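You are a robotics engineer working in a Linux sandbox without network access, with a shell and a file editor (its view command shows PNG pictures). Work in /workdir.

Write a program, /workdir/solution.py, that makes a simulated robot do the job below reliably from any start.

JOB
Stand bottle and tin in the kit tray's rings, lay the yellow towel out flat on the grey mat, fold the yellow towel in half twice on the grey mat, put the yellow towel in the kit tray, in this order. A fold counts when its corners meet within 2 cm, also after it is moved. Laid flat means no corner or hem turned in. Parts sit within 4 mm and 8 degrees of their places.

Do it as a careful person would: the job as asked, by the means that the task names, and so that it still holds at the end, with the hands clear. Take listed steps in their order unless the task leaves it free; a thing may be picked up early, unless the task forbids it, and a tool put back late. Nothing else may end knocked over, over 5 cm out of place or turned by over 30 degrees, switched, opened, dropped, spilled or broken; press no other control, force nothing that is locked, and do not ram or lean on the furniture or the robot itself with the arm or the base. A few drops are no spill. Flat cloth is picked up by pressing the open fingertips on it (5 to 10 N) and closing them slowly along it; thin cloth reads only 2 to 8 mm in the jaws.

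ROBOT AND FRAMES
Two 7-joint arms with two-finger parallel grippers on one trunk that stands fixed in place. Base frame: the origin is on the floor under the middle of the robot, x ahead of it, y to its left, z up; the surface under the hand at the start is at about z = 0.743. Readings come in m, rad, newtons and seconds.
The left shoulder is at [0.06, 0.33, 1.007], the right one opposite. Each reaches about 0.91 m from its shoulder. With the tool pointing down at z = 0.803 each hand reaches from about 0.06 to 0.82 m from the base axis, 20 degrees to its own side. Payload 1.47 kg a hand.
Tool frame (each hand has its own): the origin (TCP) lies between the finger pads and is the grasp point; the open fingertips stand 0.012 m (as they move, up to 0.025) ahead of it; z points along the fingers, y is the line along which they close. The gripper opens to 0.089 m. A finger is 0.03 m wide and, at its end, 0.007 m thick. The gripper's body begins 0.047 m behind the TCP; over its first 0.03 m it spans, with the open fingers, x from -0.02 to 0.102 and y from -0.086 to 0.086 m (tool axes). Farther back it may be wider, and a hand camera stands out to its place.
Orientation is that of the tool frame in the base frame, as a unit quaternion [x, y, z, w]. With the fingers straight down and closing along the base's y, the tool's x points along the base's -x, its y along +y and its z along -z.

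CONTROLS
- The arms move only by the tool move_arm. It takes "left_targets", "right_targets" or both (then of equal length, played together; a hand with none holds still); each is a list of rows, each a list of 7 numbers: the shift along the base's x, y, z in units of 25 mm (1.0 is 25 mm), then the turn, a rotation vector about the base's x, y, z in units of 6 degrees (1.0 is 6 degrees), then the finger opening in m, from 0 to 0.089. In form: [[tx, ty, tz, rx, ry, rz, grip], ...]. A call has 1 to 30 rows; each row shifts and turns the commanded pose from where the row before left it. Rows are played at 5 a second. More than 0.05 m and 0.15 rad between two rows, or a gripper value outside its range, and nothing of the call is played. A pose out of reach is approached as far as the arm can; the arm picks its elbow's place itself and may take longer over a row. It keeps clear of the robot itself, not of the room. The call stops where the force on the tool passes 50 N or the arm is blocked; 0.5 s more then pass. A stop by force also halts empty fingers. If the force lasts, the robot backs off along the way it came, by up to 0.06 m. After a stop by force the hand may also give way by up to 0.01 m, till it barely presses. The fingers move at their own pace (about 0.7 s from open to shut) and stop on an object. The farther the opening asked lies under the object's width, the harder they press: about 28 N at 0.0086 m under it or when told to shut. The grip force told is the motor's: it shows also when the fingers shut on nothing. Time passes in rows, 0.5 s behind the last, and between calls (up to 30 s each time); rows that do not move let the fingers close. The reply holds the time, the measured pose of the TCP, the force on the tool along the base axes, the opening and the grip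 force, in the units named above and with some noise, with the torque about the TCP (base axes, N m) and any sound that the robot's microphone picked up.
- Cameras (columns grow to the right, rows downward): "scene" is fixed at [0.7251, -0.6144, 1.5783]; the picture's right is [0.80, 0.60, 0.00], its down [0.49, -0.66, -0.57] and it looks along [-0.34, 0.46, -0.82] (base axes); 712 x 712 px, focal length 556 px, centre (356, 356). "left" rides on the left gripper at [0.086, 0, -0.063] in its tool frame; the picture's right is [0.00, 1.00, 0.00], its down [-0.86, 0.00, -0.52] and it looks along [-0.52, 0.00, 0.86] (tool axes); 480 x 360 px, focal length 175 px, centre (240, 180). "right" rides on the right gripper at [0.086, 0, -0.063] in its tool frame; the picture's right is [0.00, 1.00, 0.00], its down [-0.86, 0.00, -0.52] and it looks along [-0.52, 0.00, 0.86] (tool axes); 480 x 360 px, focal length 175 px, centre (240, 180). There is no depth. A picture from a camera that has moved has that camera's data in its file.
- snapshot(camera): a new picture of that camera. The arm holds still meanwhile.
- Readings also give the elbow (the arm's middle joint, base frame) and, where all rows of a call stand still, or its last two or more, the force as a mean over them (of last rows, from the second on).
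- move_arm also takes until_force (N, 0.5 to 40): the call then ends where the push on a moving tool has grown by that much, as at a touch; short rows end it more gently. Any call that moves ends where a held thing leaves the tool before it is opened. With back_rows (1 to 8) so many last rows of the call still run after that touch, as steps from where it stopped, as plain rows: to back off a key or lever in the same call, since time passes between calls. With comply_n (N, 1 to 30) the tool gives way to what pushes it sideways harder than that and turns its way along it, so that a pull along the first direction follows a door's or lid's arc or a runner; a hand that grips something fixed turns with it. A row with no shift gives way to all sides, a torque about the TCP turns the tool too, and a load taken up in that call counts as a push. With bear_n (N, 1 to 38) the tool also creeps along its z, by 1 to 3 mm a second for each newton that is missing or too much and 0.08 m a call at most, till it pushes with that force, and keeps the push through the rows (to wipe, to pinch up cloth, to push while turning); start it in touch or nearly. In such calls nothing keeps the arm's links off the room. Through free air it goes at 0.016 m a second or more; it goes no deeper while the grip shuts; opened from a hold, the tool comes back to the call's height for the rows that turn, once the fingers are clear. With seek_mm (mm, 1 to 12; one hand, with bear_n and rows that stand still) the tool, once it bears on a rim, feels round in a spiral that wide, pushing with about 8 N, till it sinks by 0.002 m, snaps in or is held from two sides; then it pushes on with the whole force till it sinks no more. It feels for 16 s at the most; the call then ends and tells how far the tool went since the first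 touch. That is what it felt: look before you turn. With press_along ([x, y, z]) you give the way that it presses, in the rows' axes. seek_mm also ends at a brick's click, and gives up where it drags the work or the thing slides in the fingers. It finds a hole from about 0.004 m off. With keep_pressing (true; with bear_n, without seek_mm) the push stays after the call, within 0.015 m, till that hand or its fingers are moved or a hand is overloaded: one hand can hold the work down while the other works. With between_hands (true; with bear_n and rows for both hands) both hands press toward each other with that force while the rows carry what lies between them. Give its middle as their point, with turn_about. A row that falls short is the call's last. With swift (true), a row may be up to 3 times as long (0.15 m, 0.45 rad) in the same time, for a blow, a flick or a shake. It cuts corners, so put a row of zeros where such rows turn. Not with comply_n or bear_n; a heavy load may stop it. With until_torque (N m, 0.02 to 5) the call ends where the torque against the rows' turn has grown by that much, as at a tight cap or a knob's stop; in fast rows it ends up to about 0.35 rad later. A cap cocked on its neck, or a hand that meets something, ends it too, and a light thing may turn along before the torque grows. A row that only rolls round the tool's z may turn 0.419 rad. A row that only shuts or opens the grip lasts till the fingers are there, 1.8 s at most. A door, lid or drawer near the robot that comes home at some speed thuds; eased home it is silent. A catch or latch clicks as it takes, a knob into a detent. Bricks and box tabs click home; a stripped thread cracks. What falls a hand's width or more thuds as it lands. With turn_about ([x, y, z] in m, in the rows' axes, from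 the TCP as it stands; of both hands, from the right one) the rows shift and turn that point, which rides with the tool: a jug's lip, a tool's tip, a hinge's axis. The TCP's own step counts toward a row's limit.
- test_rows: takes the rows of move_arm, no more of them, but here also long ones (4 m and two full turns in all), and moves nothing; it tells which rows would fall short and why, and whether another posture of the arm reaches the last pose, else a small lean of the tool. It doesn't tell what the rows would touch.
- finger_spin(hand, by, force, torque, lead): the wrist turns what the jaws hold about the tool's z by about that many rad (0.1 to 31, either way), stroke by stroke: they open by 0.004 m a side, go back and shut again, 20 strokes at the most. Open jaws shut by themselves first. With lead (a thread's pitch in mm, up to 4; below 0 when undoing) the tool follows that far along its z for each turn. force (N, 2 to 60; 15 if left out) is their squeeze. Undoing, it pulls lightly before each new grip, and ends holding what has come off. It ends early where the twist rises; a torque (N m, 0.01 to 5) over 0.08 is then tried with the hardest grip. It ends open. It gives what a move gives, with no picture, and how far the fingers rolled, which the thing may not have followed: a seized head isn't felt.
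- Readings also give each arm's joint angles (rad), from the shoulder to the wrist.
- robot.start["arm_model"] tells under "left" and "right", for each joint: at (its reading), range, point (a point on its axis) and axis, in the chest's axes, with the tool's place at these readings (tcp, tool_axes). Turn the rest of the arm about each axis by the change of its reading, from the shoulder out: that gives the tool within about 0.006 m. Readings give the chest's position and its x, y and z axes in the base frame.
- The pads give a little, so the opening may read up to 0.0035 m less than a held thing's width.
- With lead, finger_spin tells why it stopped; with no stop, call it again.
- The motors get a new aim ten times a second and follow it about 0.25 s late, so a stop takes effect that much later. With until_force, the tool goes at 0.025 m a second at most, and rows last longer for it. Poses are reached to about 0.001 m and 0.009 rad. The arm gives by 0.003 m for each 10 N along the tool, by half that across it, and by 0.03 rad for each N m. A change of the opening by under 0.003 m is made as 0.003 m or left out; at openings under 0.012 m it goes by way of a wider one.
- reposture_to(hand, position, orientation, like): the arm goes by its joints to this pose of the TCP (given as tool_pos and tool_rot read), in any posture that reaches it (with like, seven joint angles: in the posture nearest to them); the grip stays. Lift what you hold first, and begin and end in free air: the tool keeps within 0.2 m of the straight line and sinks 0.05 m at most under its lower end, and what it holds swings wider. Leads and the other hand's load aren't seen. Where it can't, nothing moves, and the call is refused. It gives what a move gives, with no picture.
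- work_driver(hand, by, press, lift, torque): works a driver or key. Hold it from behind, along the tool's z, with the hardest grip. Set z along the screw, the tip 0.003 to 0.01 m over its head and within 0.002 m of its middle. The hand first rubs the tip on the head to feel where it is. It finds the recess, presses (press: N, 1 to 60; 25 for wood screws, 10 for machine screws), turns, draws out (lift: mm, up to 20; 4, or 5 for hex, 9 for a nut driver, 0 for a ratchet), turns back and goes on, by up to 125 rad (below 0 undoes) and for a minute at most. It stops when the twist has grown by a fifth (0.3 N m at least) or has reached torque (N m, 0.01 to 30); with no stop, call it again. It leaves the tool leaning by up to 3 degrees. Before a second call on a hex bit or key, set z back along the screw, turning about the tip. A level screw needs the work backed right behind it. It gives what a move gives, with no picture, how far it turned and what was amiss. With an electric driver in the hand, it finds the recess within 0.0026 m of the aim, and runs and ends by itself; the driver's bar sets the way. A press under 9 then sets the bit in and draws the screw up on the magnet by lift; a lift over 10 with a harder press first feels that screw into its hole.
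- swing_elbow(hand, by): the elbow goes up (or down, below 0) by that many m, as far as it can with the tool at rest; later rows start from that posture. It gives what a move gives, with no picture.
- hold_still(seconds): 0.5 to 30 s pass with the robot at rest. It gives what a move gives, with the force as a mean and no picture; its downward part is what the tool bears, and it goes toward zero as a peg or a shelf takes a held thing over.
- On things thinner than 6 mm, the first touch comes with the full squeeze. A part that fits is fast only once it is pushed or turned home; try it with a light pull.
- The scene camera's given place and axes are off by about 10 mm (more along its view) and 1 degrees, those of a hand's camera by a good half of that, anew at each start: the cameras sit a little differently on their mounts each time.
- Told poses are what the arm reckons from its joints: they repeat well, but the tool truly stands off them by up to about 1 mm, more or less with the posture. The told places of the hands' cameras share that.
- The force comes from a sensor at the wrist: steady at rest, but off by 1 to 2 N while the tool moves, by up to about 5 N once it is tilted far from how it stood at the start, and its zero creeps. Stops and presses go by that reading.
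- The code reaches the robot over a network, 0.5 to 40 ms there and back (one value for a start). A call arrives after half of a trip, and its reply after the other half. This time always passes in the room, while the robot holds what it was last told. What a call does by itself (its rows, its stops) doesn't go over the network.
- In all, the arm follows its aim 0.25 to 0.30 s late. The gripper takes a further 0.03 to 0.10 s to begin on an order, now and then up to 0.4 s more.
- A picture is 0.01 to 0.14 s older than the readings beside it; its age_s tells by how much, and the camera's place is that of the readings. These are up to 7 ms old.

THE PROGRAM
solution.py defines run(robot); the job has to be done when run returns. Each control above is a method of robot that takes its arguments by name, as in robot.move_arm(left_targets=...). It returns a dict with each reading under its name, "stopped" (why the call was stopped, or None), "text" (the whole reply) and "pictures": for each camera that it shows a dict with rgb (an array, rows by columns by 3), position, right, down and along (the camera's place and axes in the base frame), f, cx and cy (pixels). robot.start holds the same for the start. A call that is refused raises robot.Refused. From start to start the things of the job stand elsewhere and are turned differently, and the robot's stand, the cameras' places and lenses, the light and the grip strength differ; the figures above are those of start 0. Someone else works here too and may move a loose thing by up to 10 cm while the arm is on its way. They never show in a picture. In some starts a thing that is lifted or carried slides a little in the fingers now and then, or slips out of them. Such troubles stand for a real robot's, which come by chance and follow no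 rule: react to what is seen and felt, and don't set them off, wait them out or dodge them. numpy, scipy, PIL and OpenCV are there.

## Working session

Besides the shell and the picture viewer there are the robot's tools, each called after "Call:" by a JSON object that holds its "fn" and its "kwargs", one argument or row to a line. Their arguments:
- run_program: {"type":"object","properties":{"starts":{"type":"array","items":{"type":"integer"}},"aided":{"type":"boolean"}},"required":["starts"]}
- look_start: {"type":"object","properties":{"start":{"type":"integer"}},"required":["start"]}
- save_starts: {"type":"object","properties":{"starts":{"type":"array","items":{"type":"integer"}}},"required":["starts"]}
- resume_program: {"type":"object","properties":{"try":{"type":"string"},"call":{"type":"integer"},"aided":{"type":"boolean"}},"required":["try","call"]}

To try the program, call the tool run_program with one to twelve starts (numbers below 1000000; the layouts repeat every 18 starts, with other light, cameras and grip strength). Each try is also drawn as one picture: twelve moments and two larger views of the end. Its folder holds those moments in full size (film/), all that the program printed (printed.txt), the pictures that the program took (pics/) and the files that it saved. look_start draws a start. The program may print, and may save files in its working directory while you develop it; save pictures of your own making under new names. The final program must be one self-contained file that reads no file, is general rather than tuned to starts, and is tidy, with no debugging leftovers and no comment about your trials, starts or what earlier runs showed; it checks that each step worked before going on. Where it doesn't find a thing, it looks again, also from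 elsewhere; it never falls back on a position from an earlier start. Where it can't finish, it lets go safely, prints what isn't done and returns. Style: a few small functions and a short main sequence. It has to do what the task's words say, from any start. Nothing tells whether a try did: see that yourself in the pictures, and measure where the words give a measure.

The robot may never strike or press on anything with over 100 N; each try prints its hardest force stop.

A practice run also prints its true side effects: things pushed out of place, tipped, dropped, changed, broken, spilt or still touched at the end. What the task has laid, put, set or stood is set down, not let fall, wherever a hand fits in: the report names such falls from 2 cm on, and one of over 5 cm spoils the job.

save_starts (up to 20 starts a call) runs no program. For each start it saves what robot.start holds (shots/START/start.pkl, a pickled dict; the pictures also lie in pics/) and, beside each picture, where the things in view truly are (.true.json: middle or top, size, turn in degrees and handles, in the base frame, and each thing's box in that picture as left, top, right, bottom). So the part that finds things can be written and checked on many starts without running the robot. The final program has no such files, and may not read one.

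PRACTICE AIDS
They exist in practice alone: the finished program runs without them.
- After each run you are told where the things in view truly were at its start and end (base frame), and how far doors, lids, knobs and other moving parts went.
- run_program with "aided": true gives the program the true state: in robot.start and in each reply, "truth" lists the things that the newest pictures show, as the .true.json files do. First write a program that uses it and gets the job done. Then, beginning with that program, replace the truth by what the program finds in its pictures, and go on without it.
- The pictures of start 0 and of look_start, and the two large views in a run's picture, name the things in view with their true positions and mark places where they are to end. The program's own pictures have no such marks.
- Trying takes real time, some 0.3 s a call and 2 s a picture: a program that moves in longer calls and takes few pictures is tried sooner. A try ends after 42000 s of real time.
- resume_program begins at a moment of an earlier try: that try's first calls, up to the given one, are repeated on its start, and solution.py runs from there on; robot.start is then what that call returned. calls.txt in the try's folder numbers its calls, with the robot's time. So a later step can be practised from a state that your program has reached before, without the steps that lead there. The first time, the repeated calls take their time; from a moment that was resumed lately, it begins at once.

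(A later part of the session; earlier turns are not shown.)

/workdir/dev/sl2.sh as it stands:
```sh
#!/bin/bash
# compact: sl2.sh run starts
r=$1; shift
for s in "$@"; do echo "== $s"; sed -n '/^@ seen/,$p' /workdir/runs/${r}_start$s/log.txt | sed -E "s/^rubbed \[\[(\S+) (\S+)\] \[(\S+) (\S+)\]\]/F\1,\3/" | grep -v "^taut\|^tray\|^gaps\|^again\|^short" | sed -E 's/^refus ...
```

View /tmp/a.png

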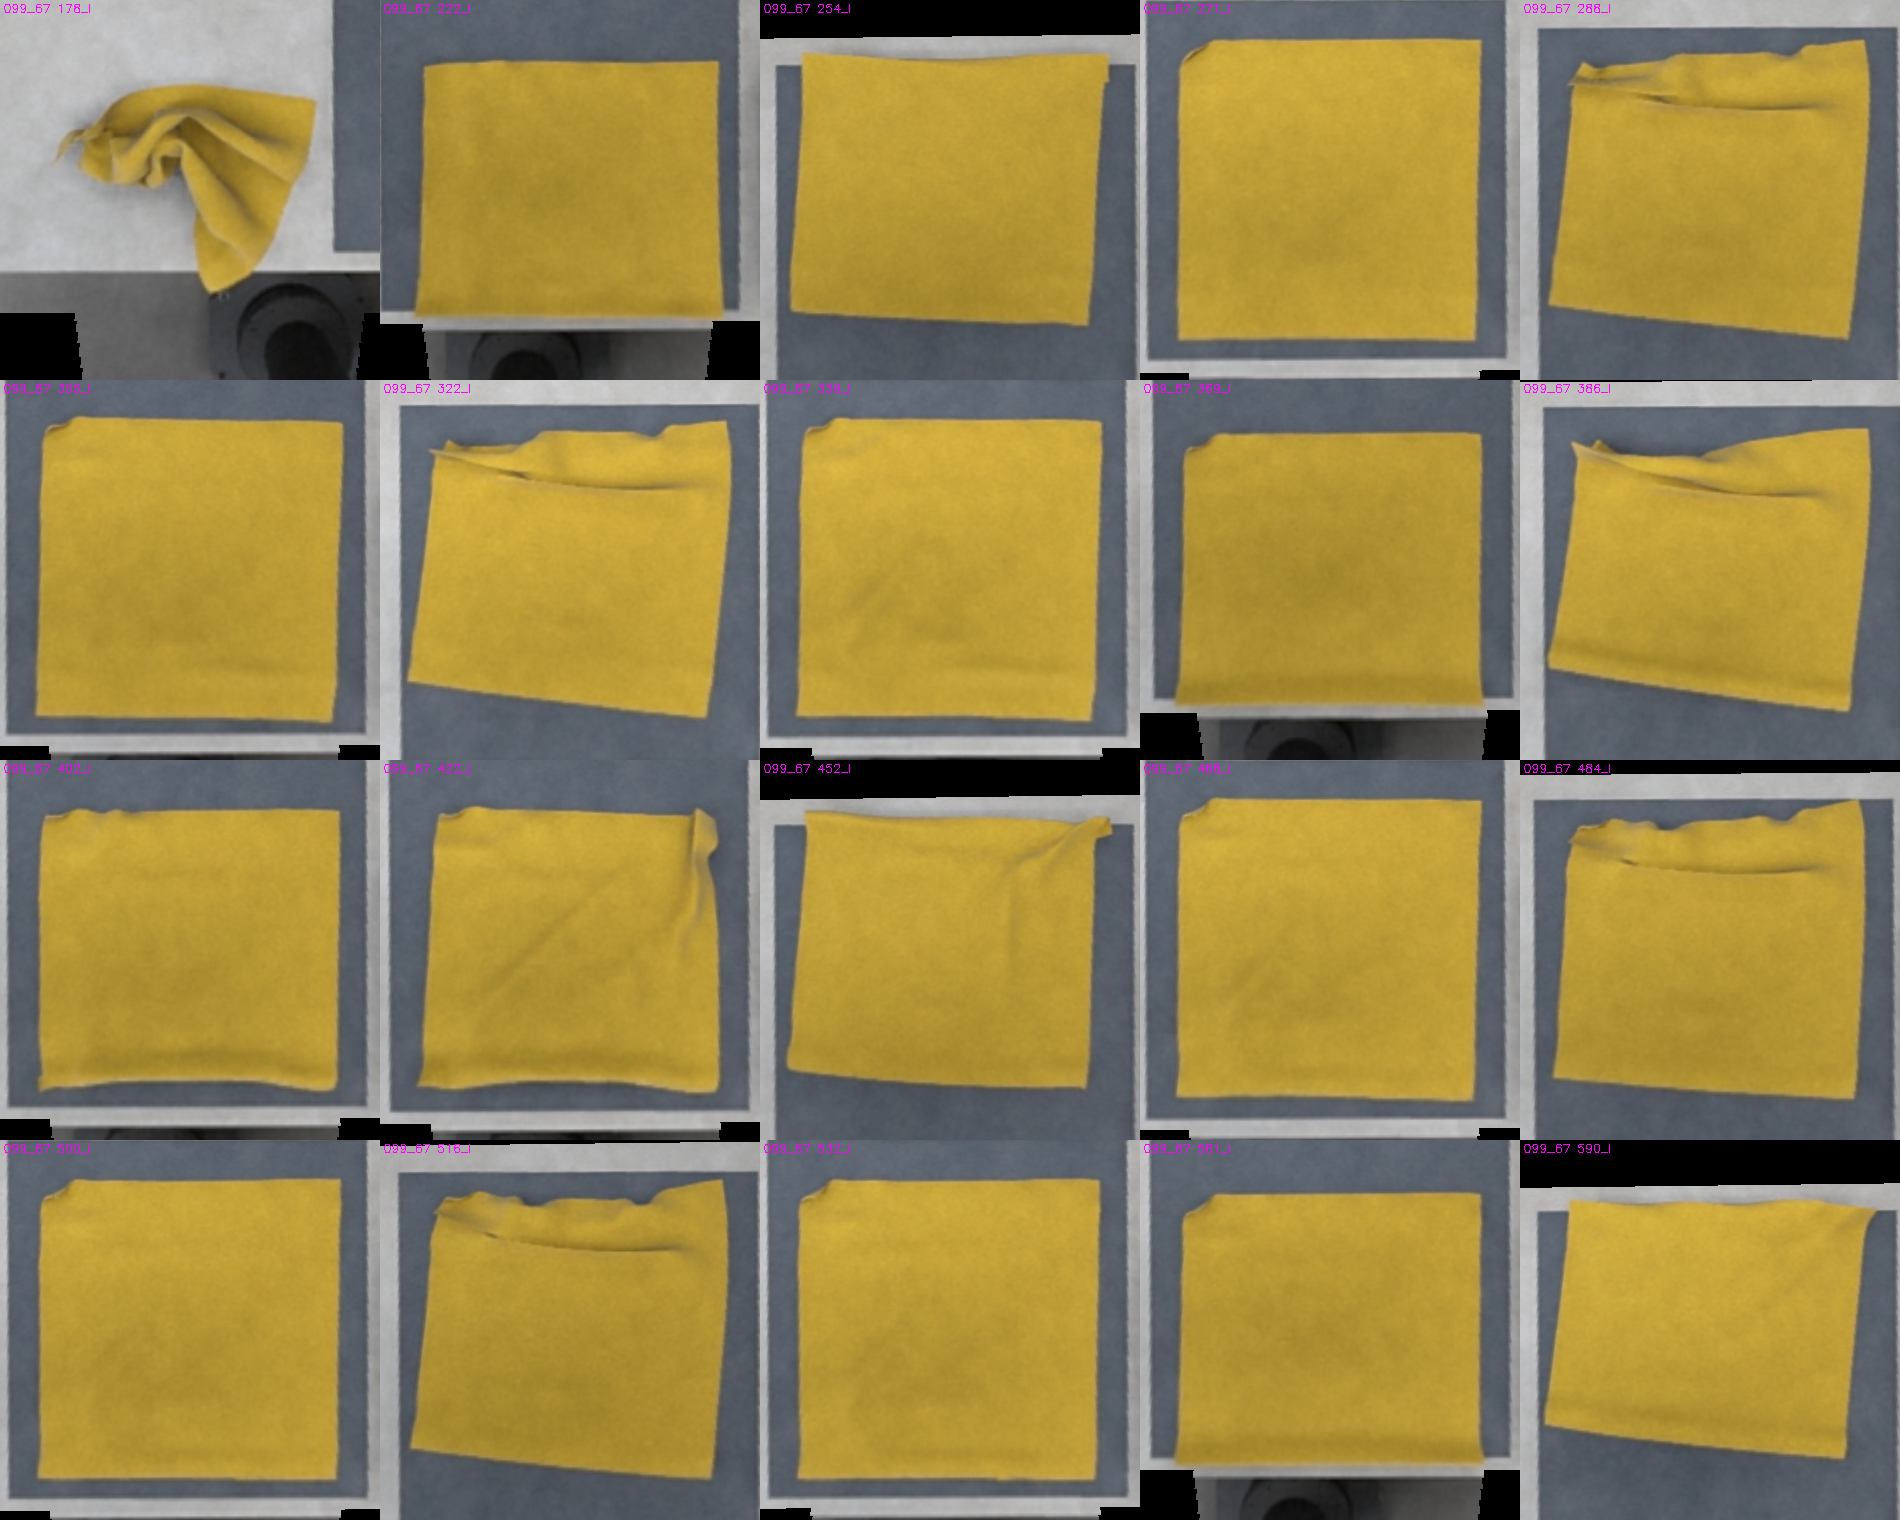

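```bash
cd /workdir; grep -l "CORNER\|BRUSH" runs/*/log.txt | while read f; do echo "== $f"; grep -B2 -A6 "CORNER\|BRUSH" $f | grep -v "^rubbed\|^tray" | cut -c1-200; done | head -150
```

```text
== runs/089_start37/log.txt
@ seen 427.7 [[.593 .102 .744] [.301 .1 .75] [.304 -.191 .744] [.594 -.166 .744]] .97 .762 
flat? [.2929 .2941 .2896 .2942] .0128 [.0016 .0128 .0096 .0012] [.006 .0048] 1.79
CORNER
@ seen 452.6 [[.576 .115 .744] [.284 .117 .75] [.294 -.176 .744] [.582 -.156 .744]] .99 .755 
flat? [.2989 .2931 .2932 .2991] .0156 [.003 .0156 .0102 .0017] [-.0079 .0177] 1.3
CORNER
@ seen 477.1 [[.556 .131 .744] [.264 .134 .749] [.271 -.156 .744] [.562 -.139 .744]] .97 .752 
flat? [.2949 .2949 .2912 .2974] .0135 [.004 .0135 .0105 .0019] [-.0299 .036] .933
CENTRE
@ seen 502.7 [[.589 .106 .744] [.293 .121 .75] [.29 -.173 .744] [.585 -.176 .744]] .98 .752 
flat? [.299 .2933 .2961 .2937] .0061 [.0029 .0053 .0057 .0031] [-.0075 .015] -1.735
===== fold_across
== runs/089_start40/log.txt
@ seen 853.2 [[.692 .102 .744] [.4 .096 .744] [.398 -.181 .744] [.694 -.19 .744]] 1. .758 
flat? [.2974 .2976 .2952 .2927] .0088 [.0088 .0038 .0003 .0079] [-.0016 -.0011] .2182
CORNER
@ seen 877.3 [[.711 .115 .744] [.416 .108 .744] [.409 -.177 .744] [.699 -.181 .744]] .98 .753 
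flat? [.2925 .2931 .2952 .2921] .0068 [.0068 .0022 .0005 .0039] [.0129 .0108] .274
===== fold_across
pinch [[left .0043] [right .0043]]
TROUBLE the watchdog ended it
== runs/089_start43/log.txt
@ seen 292.1 [[.359 .156 .744] [.359 -.14 .748] [.652 -.138 .744] [.656 .154 .744]] 1. .748 
flat? [.2984 .298 .2996 .298] .0087 [.0035 .0087 .003 .0017] [.013 .0005] .1137
CORNER
@ seen 317.4 [[.342 .172 .744] [.348 -.125 .747] [.636 -.121 .744] [.639 .166 .744]] 1. .75 
flat? [.3004 .2932 .2949 .2968] .0094 [.0041 .0094 .002 .0025] [-.0025 .0149] -.5847
CORNER
@ seen 341.2 [[.325 .19 .743] [.33 -.106 .747] [.618 -.103 .744] [.622 .182 .744]] .98 .751 
flat? [.2972 .296 .293 .2961] .0103 [.0047 .0103 .002 .0003] [-.02 .0328] -.7785
CENTRE
@ seen 364.8 [[.352 .173 .744] [.346 -.12 .747] [.629 -.14 .744] [.645 .154 .744]] .97 .755 
flat? [.296 .2864 .295 .2962] .007 [.0027 .0033 .0046 .0035] [-.0007 .0125] -3.5
SHAKE [[.3521 .1699] [.3453 -.1175]] -1
== runs/089_start44/log.txt
@ seen 349.6 [[.602 .106 .744] [.321 .093 .754] [.309 -.192 .744] [.604 -.19 .744]] 1. .754 
flat? [.2961 .2951 .3004 .2918] .0086 [.0027 .0056 .0023 .0086] [.0119 .0001] .4122
CORNER
   !! stop 362.6 stopped in row 4 (left hand): the force on the tool passed its limit at 50 N (the readings are from after the stop); the commanded pose is now the mea
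@ seen 372.2 [[.607 .091 .744] [.336 .077 .752] [.328 -.208 .744] [.624 -.206 .744]] .98 .76 
flat? [.2988 .3009 .3004 .2904] .014 [.0034 .0059 .0072 .014] [.0264 -.0144] .1067
CORNER
   !! stop 385.3 stopped in row 4 (left hand): the force on the tool passed its limit at 50 N (the readings are from after the stop); the commanded pose is now the mea
@ seen 395.1 [[.616 .08 .745] [.346 .067 .752] [.341 -.217 .744] [.635 -.215 .741]] 1. .762 
flat? [.2986 .2993 .2995 .2895] .0142 [.0031 .0083 .0041 .0142] [.0372 -.0245] .1007
CENTRE
@ seen 418.4 [[.607 .085 .744] [.323 .083 .752] [.303 -.197 .744] [.6 -.212 .744]] .99 .752 
flat? [.2921 .2977 .3014 .2995] .0115 [.0011 .0054 .0039 .0115] [.0115 -.013] -2.5
CORNER
   !! stop 431.6 stopped in row 3 (left hand): the force on the tool passed its limit at 50 N (the readings are from after the stop); the commanded pose is now the mea
@ seen 442.9 [[.615 .07 .744] [.338 .068 .752] [.322 -.217 .744] [.616 -.225 .744]] 1. .756 
flat? [.2999 .2968 .2984 .2953] .0135 [.0028 .0045 .0059 .0135] [.0249 -.0283] -1.537
SHAKE [[.3239 -.2181] [.6149 -.2242]] -1
pinch [[right .0024]]
   !! 456.6 left hand  : row 2 (row 2: the arm would meet the other arm; short by 0.012 m and 0.0 rad)
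== runs/092_start44/log.txt
@ seen 384.4 [[.607 .091 .744] [.336 .077 .752] [.328 -.208 .744] [.624 -.206 .744]] .98 .76 
flat? [.2984 .301 .301 .29] .0134 [20 18 21 38] [.0265 -.0142] .1456
CORNER 0
@ seen 396.5 [[.607 .091 .744] [.33 .083 .754] [.328 -.208 .744] [.624 -.206 .744]] .98 .76 
flat? [.2988 .3011 .2999 .2906] .0086 [20 17 21 25] [.0264 -.0145] .0669
===== fold_across
pinch [[left .0031] [right .0024]]
gaps .0024 .0024
gaps .0024 .0024
== runs/094_start58/log.txt
@ seen 362.1 [[.413 .105 .744] [.412 -.193 .744] [.706 -.193 .744] [.693 .088 .744]] 1. .749 
flat? [.2996 .3002 .296 .2957] .0094 [21 22 34 19] [.015 .0008] -.346
CORNER 0
@ seen 376.8 [[.413 .105 .744] [.412 -.193 .744] [.706 -.193 .744] [.694 .088 .744]] 1. .749 
flat? [.3002 .2997 .2959 .2959] .0098 [20 23 36 21] [.0147 .0009] -.3163
CORNER 1
@ seen 400.9 [[.407 .089 .744] [.395 -.21 .744] [.69 -.208 .744] [.681 .073 .744]] 1. .756 
flat? [.3007 .3027 .2959 .2892] .0103 [20 23 34 23] [. -.0151] .4596
CORNER 2
@ seen 415.3 [[.407 .089 .744] [.395 -.21 .744] [.69 -.208 .744] [.681 .073 .744]] 1. .756 
flat? [.3016 .3032 .2952 .2893] .0107 [18 23 35 24] [.0003 -.0151] .6007
CORNER 3
@ seen 437.8 [[.393 .072 .744] [.38 -.225 .744] [.675 -.224 .744] [.665 .056 .744]] 1. .757 
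flat? [.3007 .3023 .2934 .2874] .0118 [19 23 36 23] [-.0142 -.0307] .466
SHAKE [[.6762 .0551] [.6721 -.2223]] 1
pinch [[left .004]]
again [.0072 .0135] 1.91
pinch [[right .0023]]
== runs/094_start60/log.txt
@ seen 929.3 [[.437 -.291 .744] [.725 -.289 .755] [.731 -.005 .744] [.447 -.011 .757]] 1. .757 
flat? [.2952 .297 .3003 .297] .0111 [18 21 22 34] [-.0085 .0001] -.498
CORNER 0
@ seen 942.3 [[.437 -.291 .744] [.725 -.289 .755] [.731 -.005 .744] [.444 -.007 .758]] 1. .758 
flat? [.2945 .297 .3001 .297] .0118 [19 21 21 27] [-.0105 -.] -.5431
===== fold_across
pinch [[left .0052] [right .0036]]
gaps .0024 .0024
gaps .0024 .0024
```

```bash
cd /workdir; ls runs | tail -45 | tr '\n' ' '; cat dev/mx.sh; cat dev/r7.py; cat dev/kn.py | cut -c1-200; cat dev/known.py
```

```text
087_start35 089_start36 089_start37 089_start39 089_start40 089_start42 089_start43 089_start44 089_start45 089_start48 089_start49 089_start50 089_start53 090_start44 091_start44 092_start44 093_start44 094_start54 094_start55 094_start56 094_start57 094_start58 094_start59 094_start60 094_start61 094_start62 094_start63 094_start64 094_start65 095_start63 096_start63 097_start59 098_start59 099_start66 099_start67 099_start68 099_start69 099_start70 099_start71 099_start72 099_start73 099_start74 099_start75 099_start76 099_start77 #!/bin/bash
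cd /workdir; (cat src/[a-y]_*.py dev/dbg.py dev/ex.py dev/kn.py; echo; cat dev/$1.py) > solution.py; python3 -m py_compile solution.py; date
def run(robot):
    rig, table = resume(robot, NAME)
    OPT["limit"] += 200
    OPT["again"] = list(AGAIN)
    try: spread(rig, table, table.middle, CRUMPLED)
    except Trouble as t: log("TROUBLE", t)
NAME, CRUMPLED, AGAIN = "094_start63", -1, [-1, 1]
KNOWN = {'073_start28': ({'left': ([-0.00401, 0.00747, -0.00951, 0.00873, 0.00461, 0.00254], [1.0390000343322754, 1.0149999856948853, 0.9459999799728394]), 'right': ([-0.00046, 0.00122, 0.00485, -0.00
"""known.py runs... : writes dev/kn.py with calibration of runs"""
exec(open('/workdir/dev/setup.py').read())
KNOWN={}
try: exec(open('/workdir/dev/kn.py').read())
except Exception: pass
KNOWN={k:v for k,v in KNOWN.items() if k>'073'}
for run in sys.argv[1:]:
    V,T=setup(f'/workdir/runs/{run}')
    C={h:next(v.camera for v in V if h in os.path.basename(v.picture['file'])) for h in HANDS}
    KNOWN[run]=({h:(C[h].error.round(5).tolist(),C[h].tint.round(4).tolist()) for h in HANDS},[*T.middle.round(5).tolist(),round(float(T.turn),3)])
    print(run,KNOWN[run][1])
open('/workdir/dev/kn.py','w').write('KNOWN = '+repr(KNOWN)+'\n')
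```

```bash
cd /workdir; W=200 dev/sl2.sh 099 66 69 | grep -v "^$" | cut -c1-240; grep -h "^mat" runs/099_start*/log.txt | cut -c1-40
```

```text
== 66
 @192 .33 .806 10:89 [.2663 .194 .1618 .1377] .0605 [29 54 23 37] [.0018 .237] -5.3 47 78 SHAKE 1 p.0053 p.0013 LEFT
@249 .4 .795 10:49 20:37 21:79 [.2239 .2558 .1357 .3579] .0697 [82 46 32 29] [.0146 .0714] -.7864 55 34 SHAKE -1 REF p.002 MEET p.0043 MEET MEET MEET MEET    !! stop 285.1 stopped in row 1 (left hand)
@306 .29 .777 21:49 [.108 .3008 .1128 .2477] .0311 [70 15 17 24] [.0426 .0504] 18.5 58 30 SHAKE 1 REF p.005 p.0079
@368 .43 .78 21:89 [.2743 .2405 .1523 .1539] .0573 [21 22 22 56] [.1187 -.0004] -40.8 87 22 SHAKE -1 p.0036 p.004
@424 .64 .77  [.2412 .2583 .1999 .2531] .0144 [23 21 21 19] [-.0531 .0142] 5.1 34 19 SHAKE 1 p.0023 p.0043
@472 .79 .785  [.2777 .2752 .2654 .2544] .0102 [20 17 22 44] [.0589 .0209] -3.0 37 9 STROKE F3.7,5.4
@498 .88 .782  [.2785 .2884 .2587 .301] .012 [20 21 17 38] [.0021 .011] .9126 31 7 SHAKE -1 REF p.0036 MEET p.0023 MEET
@554 .9 .761  [.2981 .2714 .2981 .2664] .0086 [23 22 33 18] [-.0484 -.0066] -.0025 8 3 STROKE F7.4,7.5
@581 .97 .764  [.2989 .2837 .2948 .2837] .0145 [24 19 22 22] [.0078 -.0006] -.4125 19 4 PUSH 1 F8.8,8.9
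@607 .92 .763  [.2987 .2706 .2953 .2718] .0188 [23 17 46 21] [.0494 -.0006] -.1851 23 5 STROKE F5.6,5.8
@632 1. .752  [.295 .2972 .3015 .2971] .0072 [23 18 25 21] [-.0105 -.0011] -.6301 4 5 SHAKE -1 p.0036 p.004
@691 .91 .758  [.2911 .2703 .3011 .271] .0053 [19 20 23 19] [-.0486 -.0009] -.3583 2 2 STROKE F7.2,7.8
@719 .98 .764  [.2992 .2866 .2937 .2867] .0136 [20 19 23 21] [.0083 .0002] -.5482 19 3 PUSH 1 F6.9,8.9
@747 .92 .76  [.2988 .2708 .2947 .2744] .0187 [21 21 40 21] [.0488 .0009] -.193 27 3 STROKE F5.4,4.6
@772 1. .753  [.2988 .299 .2992 .299] .0063 [21 20 24 21] [-.0105 -.0005] -.0351 4 2 fold_across p.0023,.0023
  R@804 .53 .753 10:3 32:4 neat? [.3017 .1497 .2975 .1519] .0055 True fold_along pinch .005 .005
  R@853 .25 .759 10:8 20:6 21:12 30:4 31:12 32:2 neat? [.153 .1501 .153 .1494] .0069 True drag_to_tray nip .005 [.5135 -.1948 .7705]
  R@878 .26 .76 10:3 20:3 21:5 30:4 31:7 32:4 neat? [.1552 .1498 .1519 .1526] .0061 True 
== 69
 @204 .31 .796 10:93 [.2518 .164 .0933 .1745] .0386 [35 23 19 27] [-.0904 .2501] -43.7 33 47 SHAKE 1 p.0063 p.0033
@272 .86 .767  [.296 .2806 .2929 .2484] .0079 [22 20 16 18] [.0585 .016] -5.4 24 6 STROKE F6.8,4.7
@296 1. .75  [.2967 .2959 .2983 .2982] .0047 [21 18 19 19] [-.0105 -.0003] .1465 2 5 SHAKE -1 p.0033    !! stop 325.4 stopped in row 5 (right hand): the force on the tool passed its limit at 50 N (the
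@349 .92 .758  [.3011 .2701 .2946 .2702] .005 [19 18 19 20] [-.0499 -.0011] -.7015 3 4 STROKE F7.8,10.5
@373 1. .749  [.2999 .2953 .2974 .3005] .0052 [21 19 18 19] [.0131 .0005] -.2287 2 5 fold_across p.0033,.0023
  R@410 .51 .755 21:5 30:2 neat? [.3002 .1497 .2985 .1498] .0048 True fold_along pinch .0036 .0043
  R@458 .26 .761 10:11 20:5 21:8 30:1 31:11 32:4 neat? [.1559 .1486 .1509 .1491] .0063 True drag_to_tray nip .0059 [.406 -.2416 .771]
  R@482 .26 .76 10:7 20:3 21:7 30:3 31:8 32:2 neat? [.1566 .1514 .1527 .15] .0071 True 
mat [.5452 -.0955] -.1368 [[.498 -.413 .
mat [.5954 -.0952] .0871 [[.548 -.413 .7
mat [.4451 -.0939] .1525 [[.398 -.413 .7
mat [.4448 -.145] -.028 [[.398 -.463 .74
mat [.4452 -.0439] -.0082 [[.398 -.363 .
mat [.4941 -.0951] .004 [[.448 -.413 .74
mat [.3944 -.0957] -.0418 [[.348 -.413 .
mat [.4451 -.0449] .0894 [[.398 -.363 .7
mat [.545 .0059] .0286 [[.498 -.313 .744
mat [.5951 -.1454] -.0439 [[.548 -.463 .
mat [.5451 -.045] .0764 [[.498 -.363 .74
mat [.3953 -.0951] .0515 [[.348 -.413 .7
```

```bash
cd /workdir; grep -n "SHAKE" runs/09[49]_start*/log.txt | cut -c1-120; grep -c "meet the other" runs/09[49]_start*/log.txt; grep -n "blocked" runs/09[49]_start*/log.txt | cut -c1-200 | awk -F: '{c[$1]++; if (c[$1]<3) print}'
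```

```text
runs/094_start54/log.txt:36:SHAKE [[.4239 .1665] [.2772 .0503]] 1
runs/094_start54/log.txt:43:SHAKE [[.327 .0416] [.3474 -.1975]] -1
runs/094_start55/log.txt:36:SHAKE [[.4647 .2228] [.298 .2147]] 1
runs/094_start56/log.txt:48:SHAKE [[.5739 .3284] [.4061 .1686]] 1
runs/094_start56/log.txt:73:SHAKE [[.4354 .1395] [.4373 -.1285]] -1
runs/094_start57/log.txt:35:SHAKE [[.6513 .1644] [.4577 .0978]] 1
runs/094_start57/log.txt:72:SHAKE [[.485 -.0204] [.5855 -.2962]] -1
runs/094_start57/log.txt:79:SHAKE [[.6769 .0017] [.6727 -.2902]] 1
runs/094_start58/log.txt:33:SHAKE [[.5619 .2425] [.367 .1164]] 1
runs/094_start58/log.txt:41:SHAKE [[.5693 .1807] [.482 -.0879]] -1
runs/094_start58/log.txt:63:SHAKE [[.6762 .0551] [.6721 -.2223]] 1
runs/094_start58/log.txt:73:SHAKE [[.3872 .0997] [.3885 -.1916]] -1
runs/094_start58/log.txt:83:SHAKE [[.7025 .1031] [.7021 -.1894]] 1
runs/094_start58/log.txt:93:SHAKE [[.3893 -.1898] [.6667 -.1947]] -1
runs/094_start58/log.txt:101:SHAKE [[.3955 .1011] [.6675 .091]] 1
runs/094_start58/log.txt:111:SHAKE [[.6853 .0777] [.3923 .0881]] -1
runs/094_start58/log.txt:122:SHAKE [[.703 .1006] [.7064 -.1875]] 1
runs/094_start58/log.txt:132:SHAKE [[.3876 .099] [.3873 -.1891]] -1
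runs/094_start59/log.txt:34:SHAKE [[.4467 .1609] [.2656 .1325]] 1
runs/094_start59/log.txt:44:SHAKE [[.2408 .0445] [.2513 -.2486]] -1
runs/094_start59/log.txt:54:SHAKE [[.5596 .0461] [.5105 -.2448]] 1
runs/094_start59/log.txt:65:SHAKE [[.2372 .0493] [.2569 -.2374]] -1
runs/094_start59/log.txt:73:SHAKE [[.2221 -.1911] [.4701 -.1029]] 1
runs/094_start59/log.txt:81:SHAKE [[.5705 .0639] [.3755 -.1207]] -1
runs/094_start59/log.txt:88:SHAKE [[.4759 -.1835] [.2095 -.2097]] 1
runs/094_start59/log.txt:99:SHAKE [[.239 .0479] [.2621 -.2246]] -1
runs/094_start60/log.txt:56:SHAKE [[.6341 .1353] [.446 .0132]] 1
runs/094_start60/log.txt:92:SHAKE [[.4786 -.0334] [.6033 -.2952]] -1
runs/094_start60/log.txt:99:SHAKE [[.4079 .0047] [.6235 -.1112]] 1
runs/094_start60/log.txt:112:SHAKE [[.4435 -.0041] [.4438 -.2915]] -1
runs/094_start60/log.txt:119:SHAKE [[.4113 .0066] [.6602 .0157]] 1
runs/094_start60/log.txt:129:SHAKE [[.4564 -.2687] [.7405 -.256]] -1
runs/094_start60/log.txt:138:SHAKE [[.4408 -.0072] [.7047 -.0046]] 1
runs/094_start61/log.txt:33:SHAKE [[.4595 .1984] [.2967 .1774]] 1
runs/094_start62/log.txt:33:SHAKE [[.2318 .1726] [.422 .0876]] -1
runs/094_start62/log.txt:43:SHAKE [[.5979 .0952] [.6057 -.1723]] 1
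runs/094_start62/log.txt:53:SHAKE [[.2876 .0997] [.2881 -.191]] -1
runs/094_start63/log.txt:35:SHAKE [[.5541 .338] [.3545 .2677]] 1
runs/094_start63/log.txt:43:SHAKE [[.4248 .1624] [.5327 .0187]] -1
runs/094_start63/log.txt:50:SHAKE [[.6222 .1942] [.5909 -.0319]] 1
runs/094_start63/log.txt:57:SHAKE [[.4711 .1603] [.6188 -.094]] -1
runs/094_start63/log.txt:67:SHAKE [[.6519 .2039] [.6603 -.0732]] 1
runs/094_start63/log.txt:77:SHAKE [[.3397 .1992] [.3426 -.0862]] -1
runs/094_start63/log.txt:87:SHAKE [[.6531 .1989] [.6513 -.0922]] 1
runs/094_start63/log.txt:97:SHAKE [[.3401 .1985] [.3407 -.09]] -1
runs/094_start63/log.txt:107:SHAKE [[.6516 .2037] [.6559 -.0906]] 1
runs/094_start63/log.txt:117:SHAKE [[.3402 .1997] [.3404 -.0919]] -1
runs/094_start63/log.txt:127:SHAKE [[.6538 .2] [.6541 -.0926]] 1
runs/094_start64/log.txt:33:SHAKE [[.5825 .2245] [.4207 .1366]] 1
runs/094_start65/log.txt:34:SHAKE [[.4427 .1774] [.2445 .15]] 1
runs/094_start65/log.txt:41:SHAKE [[.6347 .1033] [.3648 .0776]] -1
runs/094_start65/log.txt:51:SHAKE [[.5984 -.1741] [.3012 -.1698]] 1
runs/099_start66/log.txt:34:SHAKE [[.6467 .1611] [.4132 .0846]] 1
runs/099_start66/log.txt:42:SHAKE [[.4709 -.1083] [.7237 -.0169]] -1
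runs/099_start66/log.txt:110:SHAKE [[.4485 -.0773] [.712 .0049]] 1
runs/099_start66/log.txt:118:SHAKE [[.5222 -.1406] [.7239 -.2499]] -1
runs/099_start66/log.txt:125:SHAKE [[.3613 .0262] [.6114 .0301]] 1
runs/099_start66/log.txt:136:SHAKE [[.4069 -.223] [.6892 -.2152]] -1
runs/099_start66/log.txt:158:SHAKE [[.3868 .0505] [.3844 -.2386]] -1
runs/099_start67/log.txt:34:SHAKE [[.3744 .2053] [.5663 .1054]] -1
runs/099_start67/log.txt:41:SHAKE [[.6579 .0379] [.6619 -.2522]] 1
runs/099_start67/log.txt:70:SHAKE [[.4382 .0513] [.4329 -.2351]] -1
runs/099_start67/log.txt:85:SHAKE [[.4369 -.2405] [.7093 -.2458]] -1
runs/099_start67/log.txt:94:SHAKE [[.7082 .0335] [.7101 -.2325]] 1
runs/099_start67/log.txt:123:SHAKE [[.4372 .0524] [.4362 -.2395]] -1
runs/099_start67/log.txt:130:SHAKE [[.6555 .0495] [.6784 -.2418]] 1
runs/099_start68/log.txt:39:SHAKE [[.4407 .161] [.2575 .1719]] 1
runs/099_start68/log.txt:50:SHAKE [[.2871 .0507] [.289 -.2362]] -1
runs/099_start69/log.txt:34:SHAKE [[.4447 .0864] [.2151 .0942]] 1
runs/099_start69/log.txt:45:SHAKE [[.2874 .0043] [.2841 -.2877]] -1
runs/099_start70/log.txt:33:SHAKE [[.4648 .2314] [.2573 .157]] 1
runs/099_start70/log.txt:41:SHAKE [[.642 .0847] [.3292 .049]] -1
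runs/099_start70/log.txt:48:SHAKE [[.4276 .0063] [.2716 -.2069]] 1
runs/099_start70/log.txt:55:SHAKE [[.6315 .0815] [.3654 .0607]] -1
runs/099_start70/log.txt:66:SHAKE [[.6012 .1007] [.609 -.1886]] 1
runs/099_start70/log.txt:77:SHAKE [[.2858 .1021] [.2904 -.1884]] -1
runs/099_start70/log.txt:102:SHAKE [[.3429 .087] [.3409 -.1779]] -1
runs/099_start71/log.txt:34:SHAKE [[.5213 .1572] [.2783 .1358]] 1
runs/099_start71/log.txt:45:SHAKE [[.3341 .0508] [.3368 -.2416]] -1
runs/099_start72/log.txt:33:SHAKE [[.4242 .1675] [.2776 .0498]] 1
runs/099_start72/log.txt:44:SHAKE [[.2331 .0538] [.232 -.2413]] -1
runs/099_start73/log.txt:33:SHAKE [[.4648 .2219] [.299 .214]] 1
runs/099_start73/log.txt:44:SHAKE [[.5831 .1012] [.2862 .1004]] -1
runs/099_start73/log.txt:81:SHAKE [[.4243 .0967] [.3258 -.1807]] -1
runs/099_start73/log.txt:88:SHAKE [[.4313 .0804] [.3689 -.2024]] 1
runs/099_start74/log.txt:35:SHAKE [[.575 .3274] [.408 .1684]] 1
runs/099_start74/log.txt:46:SHAKE [[.385 .1557] [.3861 -.1398]] -1
runs/099_start75/log.txt:36:SHAKE [[.653 .1635] [.4575 .0957]] 1
runs/099_start75/log.txt:49:SHAKE [[.4365 -.0001] [.4396 -.2889]] -1
runs/099_start75/log.txt:56:SHAKE [[.6781 -.002] [.6757 -.2934]] 1
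runs/099_start76/log.txt:51:SHAKE [[.5629 .2414] [.3671 .1179]] 1
runs/099_start76/log.txt:60:SHAKE [[.568 .179] [.4859 -.0929]] -1
runs/099_start76/log.txt:71:SHAKE [[.413 .0965] [.42 -.192]] -1
runs/099_start76/log.txt:96:SHAKE [[.4349 .0875] [.437 -.1781]] -1
runs/099_start77/log.txt:35:SHAKE [[.4477 .1631] [.2639 .1348]] 1
runs/099_start77/log.txt:42:SHAKE [[.336 -.0289] [.4111 -.2357]] -1
runs/099_start77/log.txt:49:SHAKE [[.4595 .0295] [.4792 -.262]] 1
runs/099_start77/log.txt:60:SHAKE [[.2423 .0417] [.2532 -.2547]] -1
runs/094_start54/log.txt:0
runs/094_start55/log.txt:0
runs/094_start56/log.txt:0
runs/094_start57/log.txt:3
runs/094_start58/log.txt:4
runs/094_start59/log.txt:1
runs/094_start60/log.txt:4
runs/094_start61/log.txt:0
runs/094_start62/log.txt:0
runs/094_start63/log.txt:0
runs/094_start64/log.txt:0
runs/094_start65/log.txt:0
runs/099_start66/log.txt:44
runs/099_start67/log.txt:3
runs/099_start68/log.txt:0
runs/099_start69/log.txt:0
runs/099_start70/log.txt:0
runs/099_start71/log.txt:0
runs/099_start72/log.txt:0
runs/099_start73/log.txt:0
runs/099_start74/log.txt:0
runs/099_start75/log.txt:2
runs/099_start76/log.txt:0
runs/099_start77/log.txt:0
runs/094_start59/log.txt:62:   !! stop 446.3 stopped in row 11 (right hand): the arm was blocked; the commanded pose is now the measured one
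runs/094_start59/log.txt:96:   !! stop 695.8 stopped in row 9 (right hand): the arm was blocked; the commanded pose is now the measured one
runs/099_start66/log.txt:52:   !! stop 285.1 stopped in row 1 (left hand): the arm was blocked (arm near the other arm); the commanded pose is now the measured one
runs/099_start66/log.txt:55:   !! stop 285.7 stopped in row 1 (left hand): the arm was blocked (arm near the other arm); the commanded pose is now the measured one
```

```bash
cd /workdir; sed -n 42,54p runs/099_start66/log.txt | cut -c1-220; echo; sed -n 110,140p runs/099_start66/log.txt | cut -c1-200; echo; sed -n 83,93p runs/099_start67/log.txt | cut -c1-200; echo; sed -n 43,52p runs/099_start69/log.txt | cut -c1-250; for f in 094_start57 094_start58 094_start59 094_start60 099_start75; do echo $f; grep -B4 "meet the other" runs/$f/log.txt | grep "SHAKE\|meet\|refused\|pinch\|=====" | cut -c1-170; done
```

```text
SHAKE [[.4709 -.1083] [.7237 -.0169]] -1
refused right [.71 .01 .9 -192.9 -9.2 -7.8 .09] it found no way there; nothing moved
pinch [[right .002]]
   !! 268.1 left hand  : row 2 (row 2: the arm would meet the other arm; short by 0.018 m and 0.0 rad)
again [.0082 -.0033] 2.2
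pinch [[left .0043]]
   !! 284.4 left hand  : row 1 (row 1: the arm would meet the other arm; short by 0.008 m and 0.087 rad)
   !! 284.4 right hand : row 1 (row 1: the arm would meet the other arm; short by 0.008 m and 0.07 rad)
   !! 285.1 left hand  : row 1 (row 1: the arm would meet the other arm; short by 0.007 m and 0.07 rad)
   !! 285.1 right hand : row 1 (row 1: the arm would meet the other arm; short by 0.009 m and 0.07 rad)
   !! stop 285.1 stopped in row 1 (left hand): the arm was blocked (arm near the other arm); the commanded pose is now the measured one
   !! 285.7 left hand  : row 1 (row 1: the arm would meet the other arm; short by 0.007 m and 0.07 rad)
   !! 285.7 right hand : row 1 (row 1: the arm would meet the other arm; short by 0.009 m and 0.07 rad)

SHAKE [[.4485 -.0773] [.712 .0049]] 1
refused right [.72 -.02 .9 -140.2 -9.7 2.5 .09] it found no way there; nothing moved
pinch [[right .005]]
again [-.0018 -.0019] 4.5
pinch [[left .0079]]
taut .2638 1.25
@ seen 368.6 [[.52 -.14 .744] [.69 .053 .744] [.611 .01 .744] [.707 -.236 .78]] .43 .78 21:89
flat? [.2743 .2405 .1523 .1539] .0573 [21 22 22 56] [.1187 -.0004] -40.8 87 22
SHAKE [[.5222 -.1406] [.7239 -.2499]] -1
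pinch [[right .0036]]
again [.0157 -.016] 1.288
pinch [[left .004]]
taut .2257 3.0
@ seen 424.9 [[.402 .022 .744] [.612 .031 .744] [.583 -.089 .752] [.356 -.204 .755]] .64 .77 
flat? [.2412 .2583 .1999 .2531] .0144 [23 21 21 19] [-.0531 .0142] 5.1 34 19
SHAKE [[.3613 .0262] [.6114 .0301]] 1
pinch [[right .0023]]
again [.0043 -.0041] 2.4
pinch [[left .0043]]
taut .2322 4.2
@ seen 472.8 [[.696 .008 .744] [.714 -.214 .744] [.465 -.199 .744] [.506 .075 .747]] .79 .785 
flat? [.2777 .2752 .2654 .2544] .0102 [20 17 22 44] [.0589 .0209] -3.0 37 9
STROKE
rubbed [[3.7 .0029] [5.4 .0026]]
@ seen 498.4 [[.679 .016 .744] [.693 -.211 .744] [.406 -.224 .744] [.419 .061 .746]] .88 .782 
flat? [.2785 .2884 .2587 .301] .012 [20 21 17 38] [.0021 .011] .9126 31 7
SHAKE [[.4069 -.223] [.6892 -.2152]] -1
refused right [.68 -.18 .9 -182.9 . . .09] it found no way there; nothing moved
pinch [[right .0036]]
   !! 520.5 left hand  : row 1 (row 1: the arm would meet the other arm; short by 0.012 m and 0.0 rad)
again [.0014 -.0007] .882

@ seen 559.2 [[.711 -.246 .744] [.701 .038 .762] [.446 .053 .744] [.449 -.236 .744]] .92 .762 
flat? [.296 .2702 .2992 .2676] .0099 [22 20 22 16] [-.0176 -.0018] -.3443 11 10
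SHAKE [[.4369 -.2405] [.7093 -.2458]] -1
refused right [.7 -.21 .9 -183.2 . . .09] it found no way there; nothing moved
pinch [[right .004]]
   !! 578.1 left hand  : row 1 (row 1: the arm would meet the other arm; short by 0.019 m and 0.0 rad)
again [.0016 .0016] 1.981
   !! 579.5 left hand  : row 1 (row 1: the arm would meet the other arm; short by 0.02 m and 0.0 rad)
   !! 580.8 left hand  : row 2 (row 2: the arm would meet the other arm; short by 0.011 m and 0.0 rad)
@ seen 587.2 [[.706 -.239 .744] [.706 .027 .762] [.451 .053 .749] [.451 -.238 .744]] .88 .765 
flat? [.2982 .2645 .2777 .2747] .0112 [24 27 21 18] [-.0154 -.0035] -1.183 20 10

@ seen 296.5 [[.285 .006 .744] [.285 -.289 .747] [.58 -.293 .744] [.582 .004 .744]] 1. .75 
flat? [.2967 .2959 .2983 .2982] .0047 [21 18 19 19] [-.0105 -.0003] .1465 2 5
SHAKE [[.2874 .0043] [.2841 -.2877]] -1
pinch [[left .0033]]
again [-.0007 .0014] .9773
   !! stop 325.4 stopped in row 5 (right hand): the force on the tool passed its limit at 50 N (the readings are from after the stop); the commanded pose is now the me
pinch [[right .0023]]
taut .2777 3.5
@ seen 349.0 [[.287 .003 .744] [.283 -.292 .744] [.527 -.294 .744] [.53 .001 .744]] .92 .758 
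flat? [.3011 .2701 .2946 .2702] .005 [19 18 19 20] [-.0499 -.0011] -.7015 3 4
094_start57
pinch .006 .0056
   !! 340.6 left hand  : row 6 (row 6: the arm would meet the other arm; short by 0.013 m and 0.0 rad)
pinch .0052 .0064
   !! 629.2 left hand  : row 6 (row 6: the arm would meet the other arm; short by 0.013 m and 0.0 rad)
   !! 638.0 left hand  : row 7 (row 7: the arm would meet the other arm; short by 0.004 m and 0.0 rad)
094_start58
SHAKE [[.3893 -.1898] [.6667 -.1947]] -1
pinch [[right .0084]]
   !! 700.3 left hand  : row 1 (row 1: the arm would meet the other arm; short by 0.015 m and 0.0 rad)
   !! 701.9 left hand  : row 1 (row 1: the arm would meet the other arm; short by 0.025 m and 0.0 rad)
   !! 704.1 left hand  : row 2 (row 2: the arm would meet the other arm; short by 0.011 m and 0.0 rad)
SHAKE [[.6853 .0777] [.3923 .0881]] -1
pinch [[left .0032]]
   !! 813.7 right hand : row 2 (row 2: the arm would meet the other arm; short by 0.005 m and 0.0 rad)
094_start59
SHAKE [[.2221 -.1911] [.4701 -.1029]] 1
pinch [[right .0035]]
pinch [[left .0038]]
   !! 547.5 left hand  : row 10 (row 10: the arm would meet the other arm; short by 0.024 m and 0.0 rad)
094_start60
SHAKE [[.4564 -.2687] [.7405 -.256]] -1
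refused right [.72 -.22 .9 -176.2 . . .09] it found no way there; nothing moved
pinch [[right .0056]]
   !! 834.1 left hand  : row 2 (row 2: the arm would meet the other arm; short by 0.015 m and 0.035 rad)
   !! 836.2 left hand  : row 1 (row 1: the arm would meet the other arm; short by 0.01 m and 0.035 rad)
   !! 837.9 left hand  : row 2 (row 2: the arm would meet the other arm; short by 0.011 m and 0.0 rad)
   !! 1002.1 left hand  : row 3 (row 3: the arm would meet the other arm; short by 0.038 m and 0.0 rad)
099_start75
===== fold_along
pinch .0048 .0052
   !! 492.6 left hand  : row 6 (row 6: the arm would meet the other arm; short by 0.013 m and 0.0 rad)
   !! 502.5 left hand  : row 7 (row 7: the arm would meet the other arm; short by 0.011 m and 0.0 rad)
```

```bash
cd /workdir; awk '{print}' runs/099_start69/calls.txt | grep -n " 3[12][0-9]\.[0-9]" | cut -c1-260 | head -30; grep -i "hardest\|force stop" runs/099_start*/printed.txt | head
```

```text
221:221 314.4 s move_arm
222:222 315.4 s move_arm
223:223 316.4 s move_arm
224:224 316.4 s snapshot
225:225 317.8 s move_arm
226:226 319.9 s move_arm
227:227 321.9 s move_arm
228:228 325.4 s move_arm
229:229 327.9 s move_arm
```

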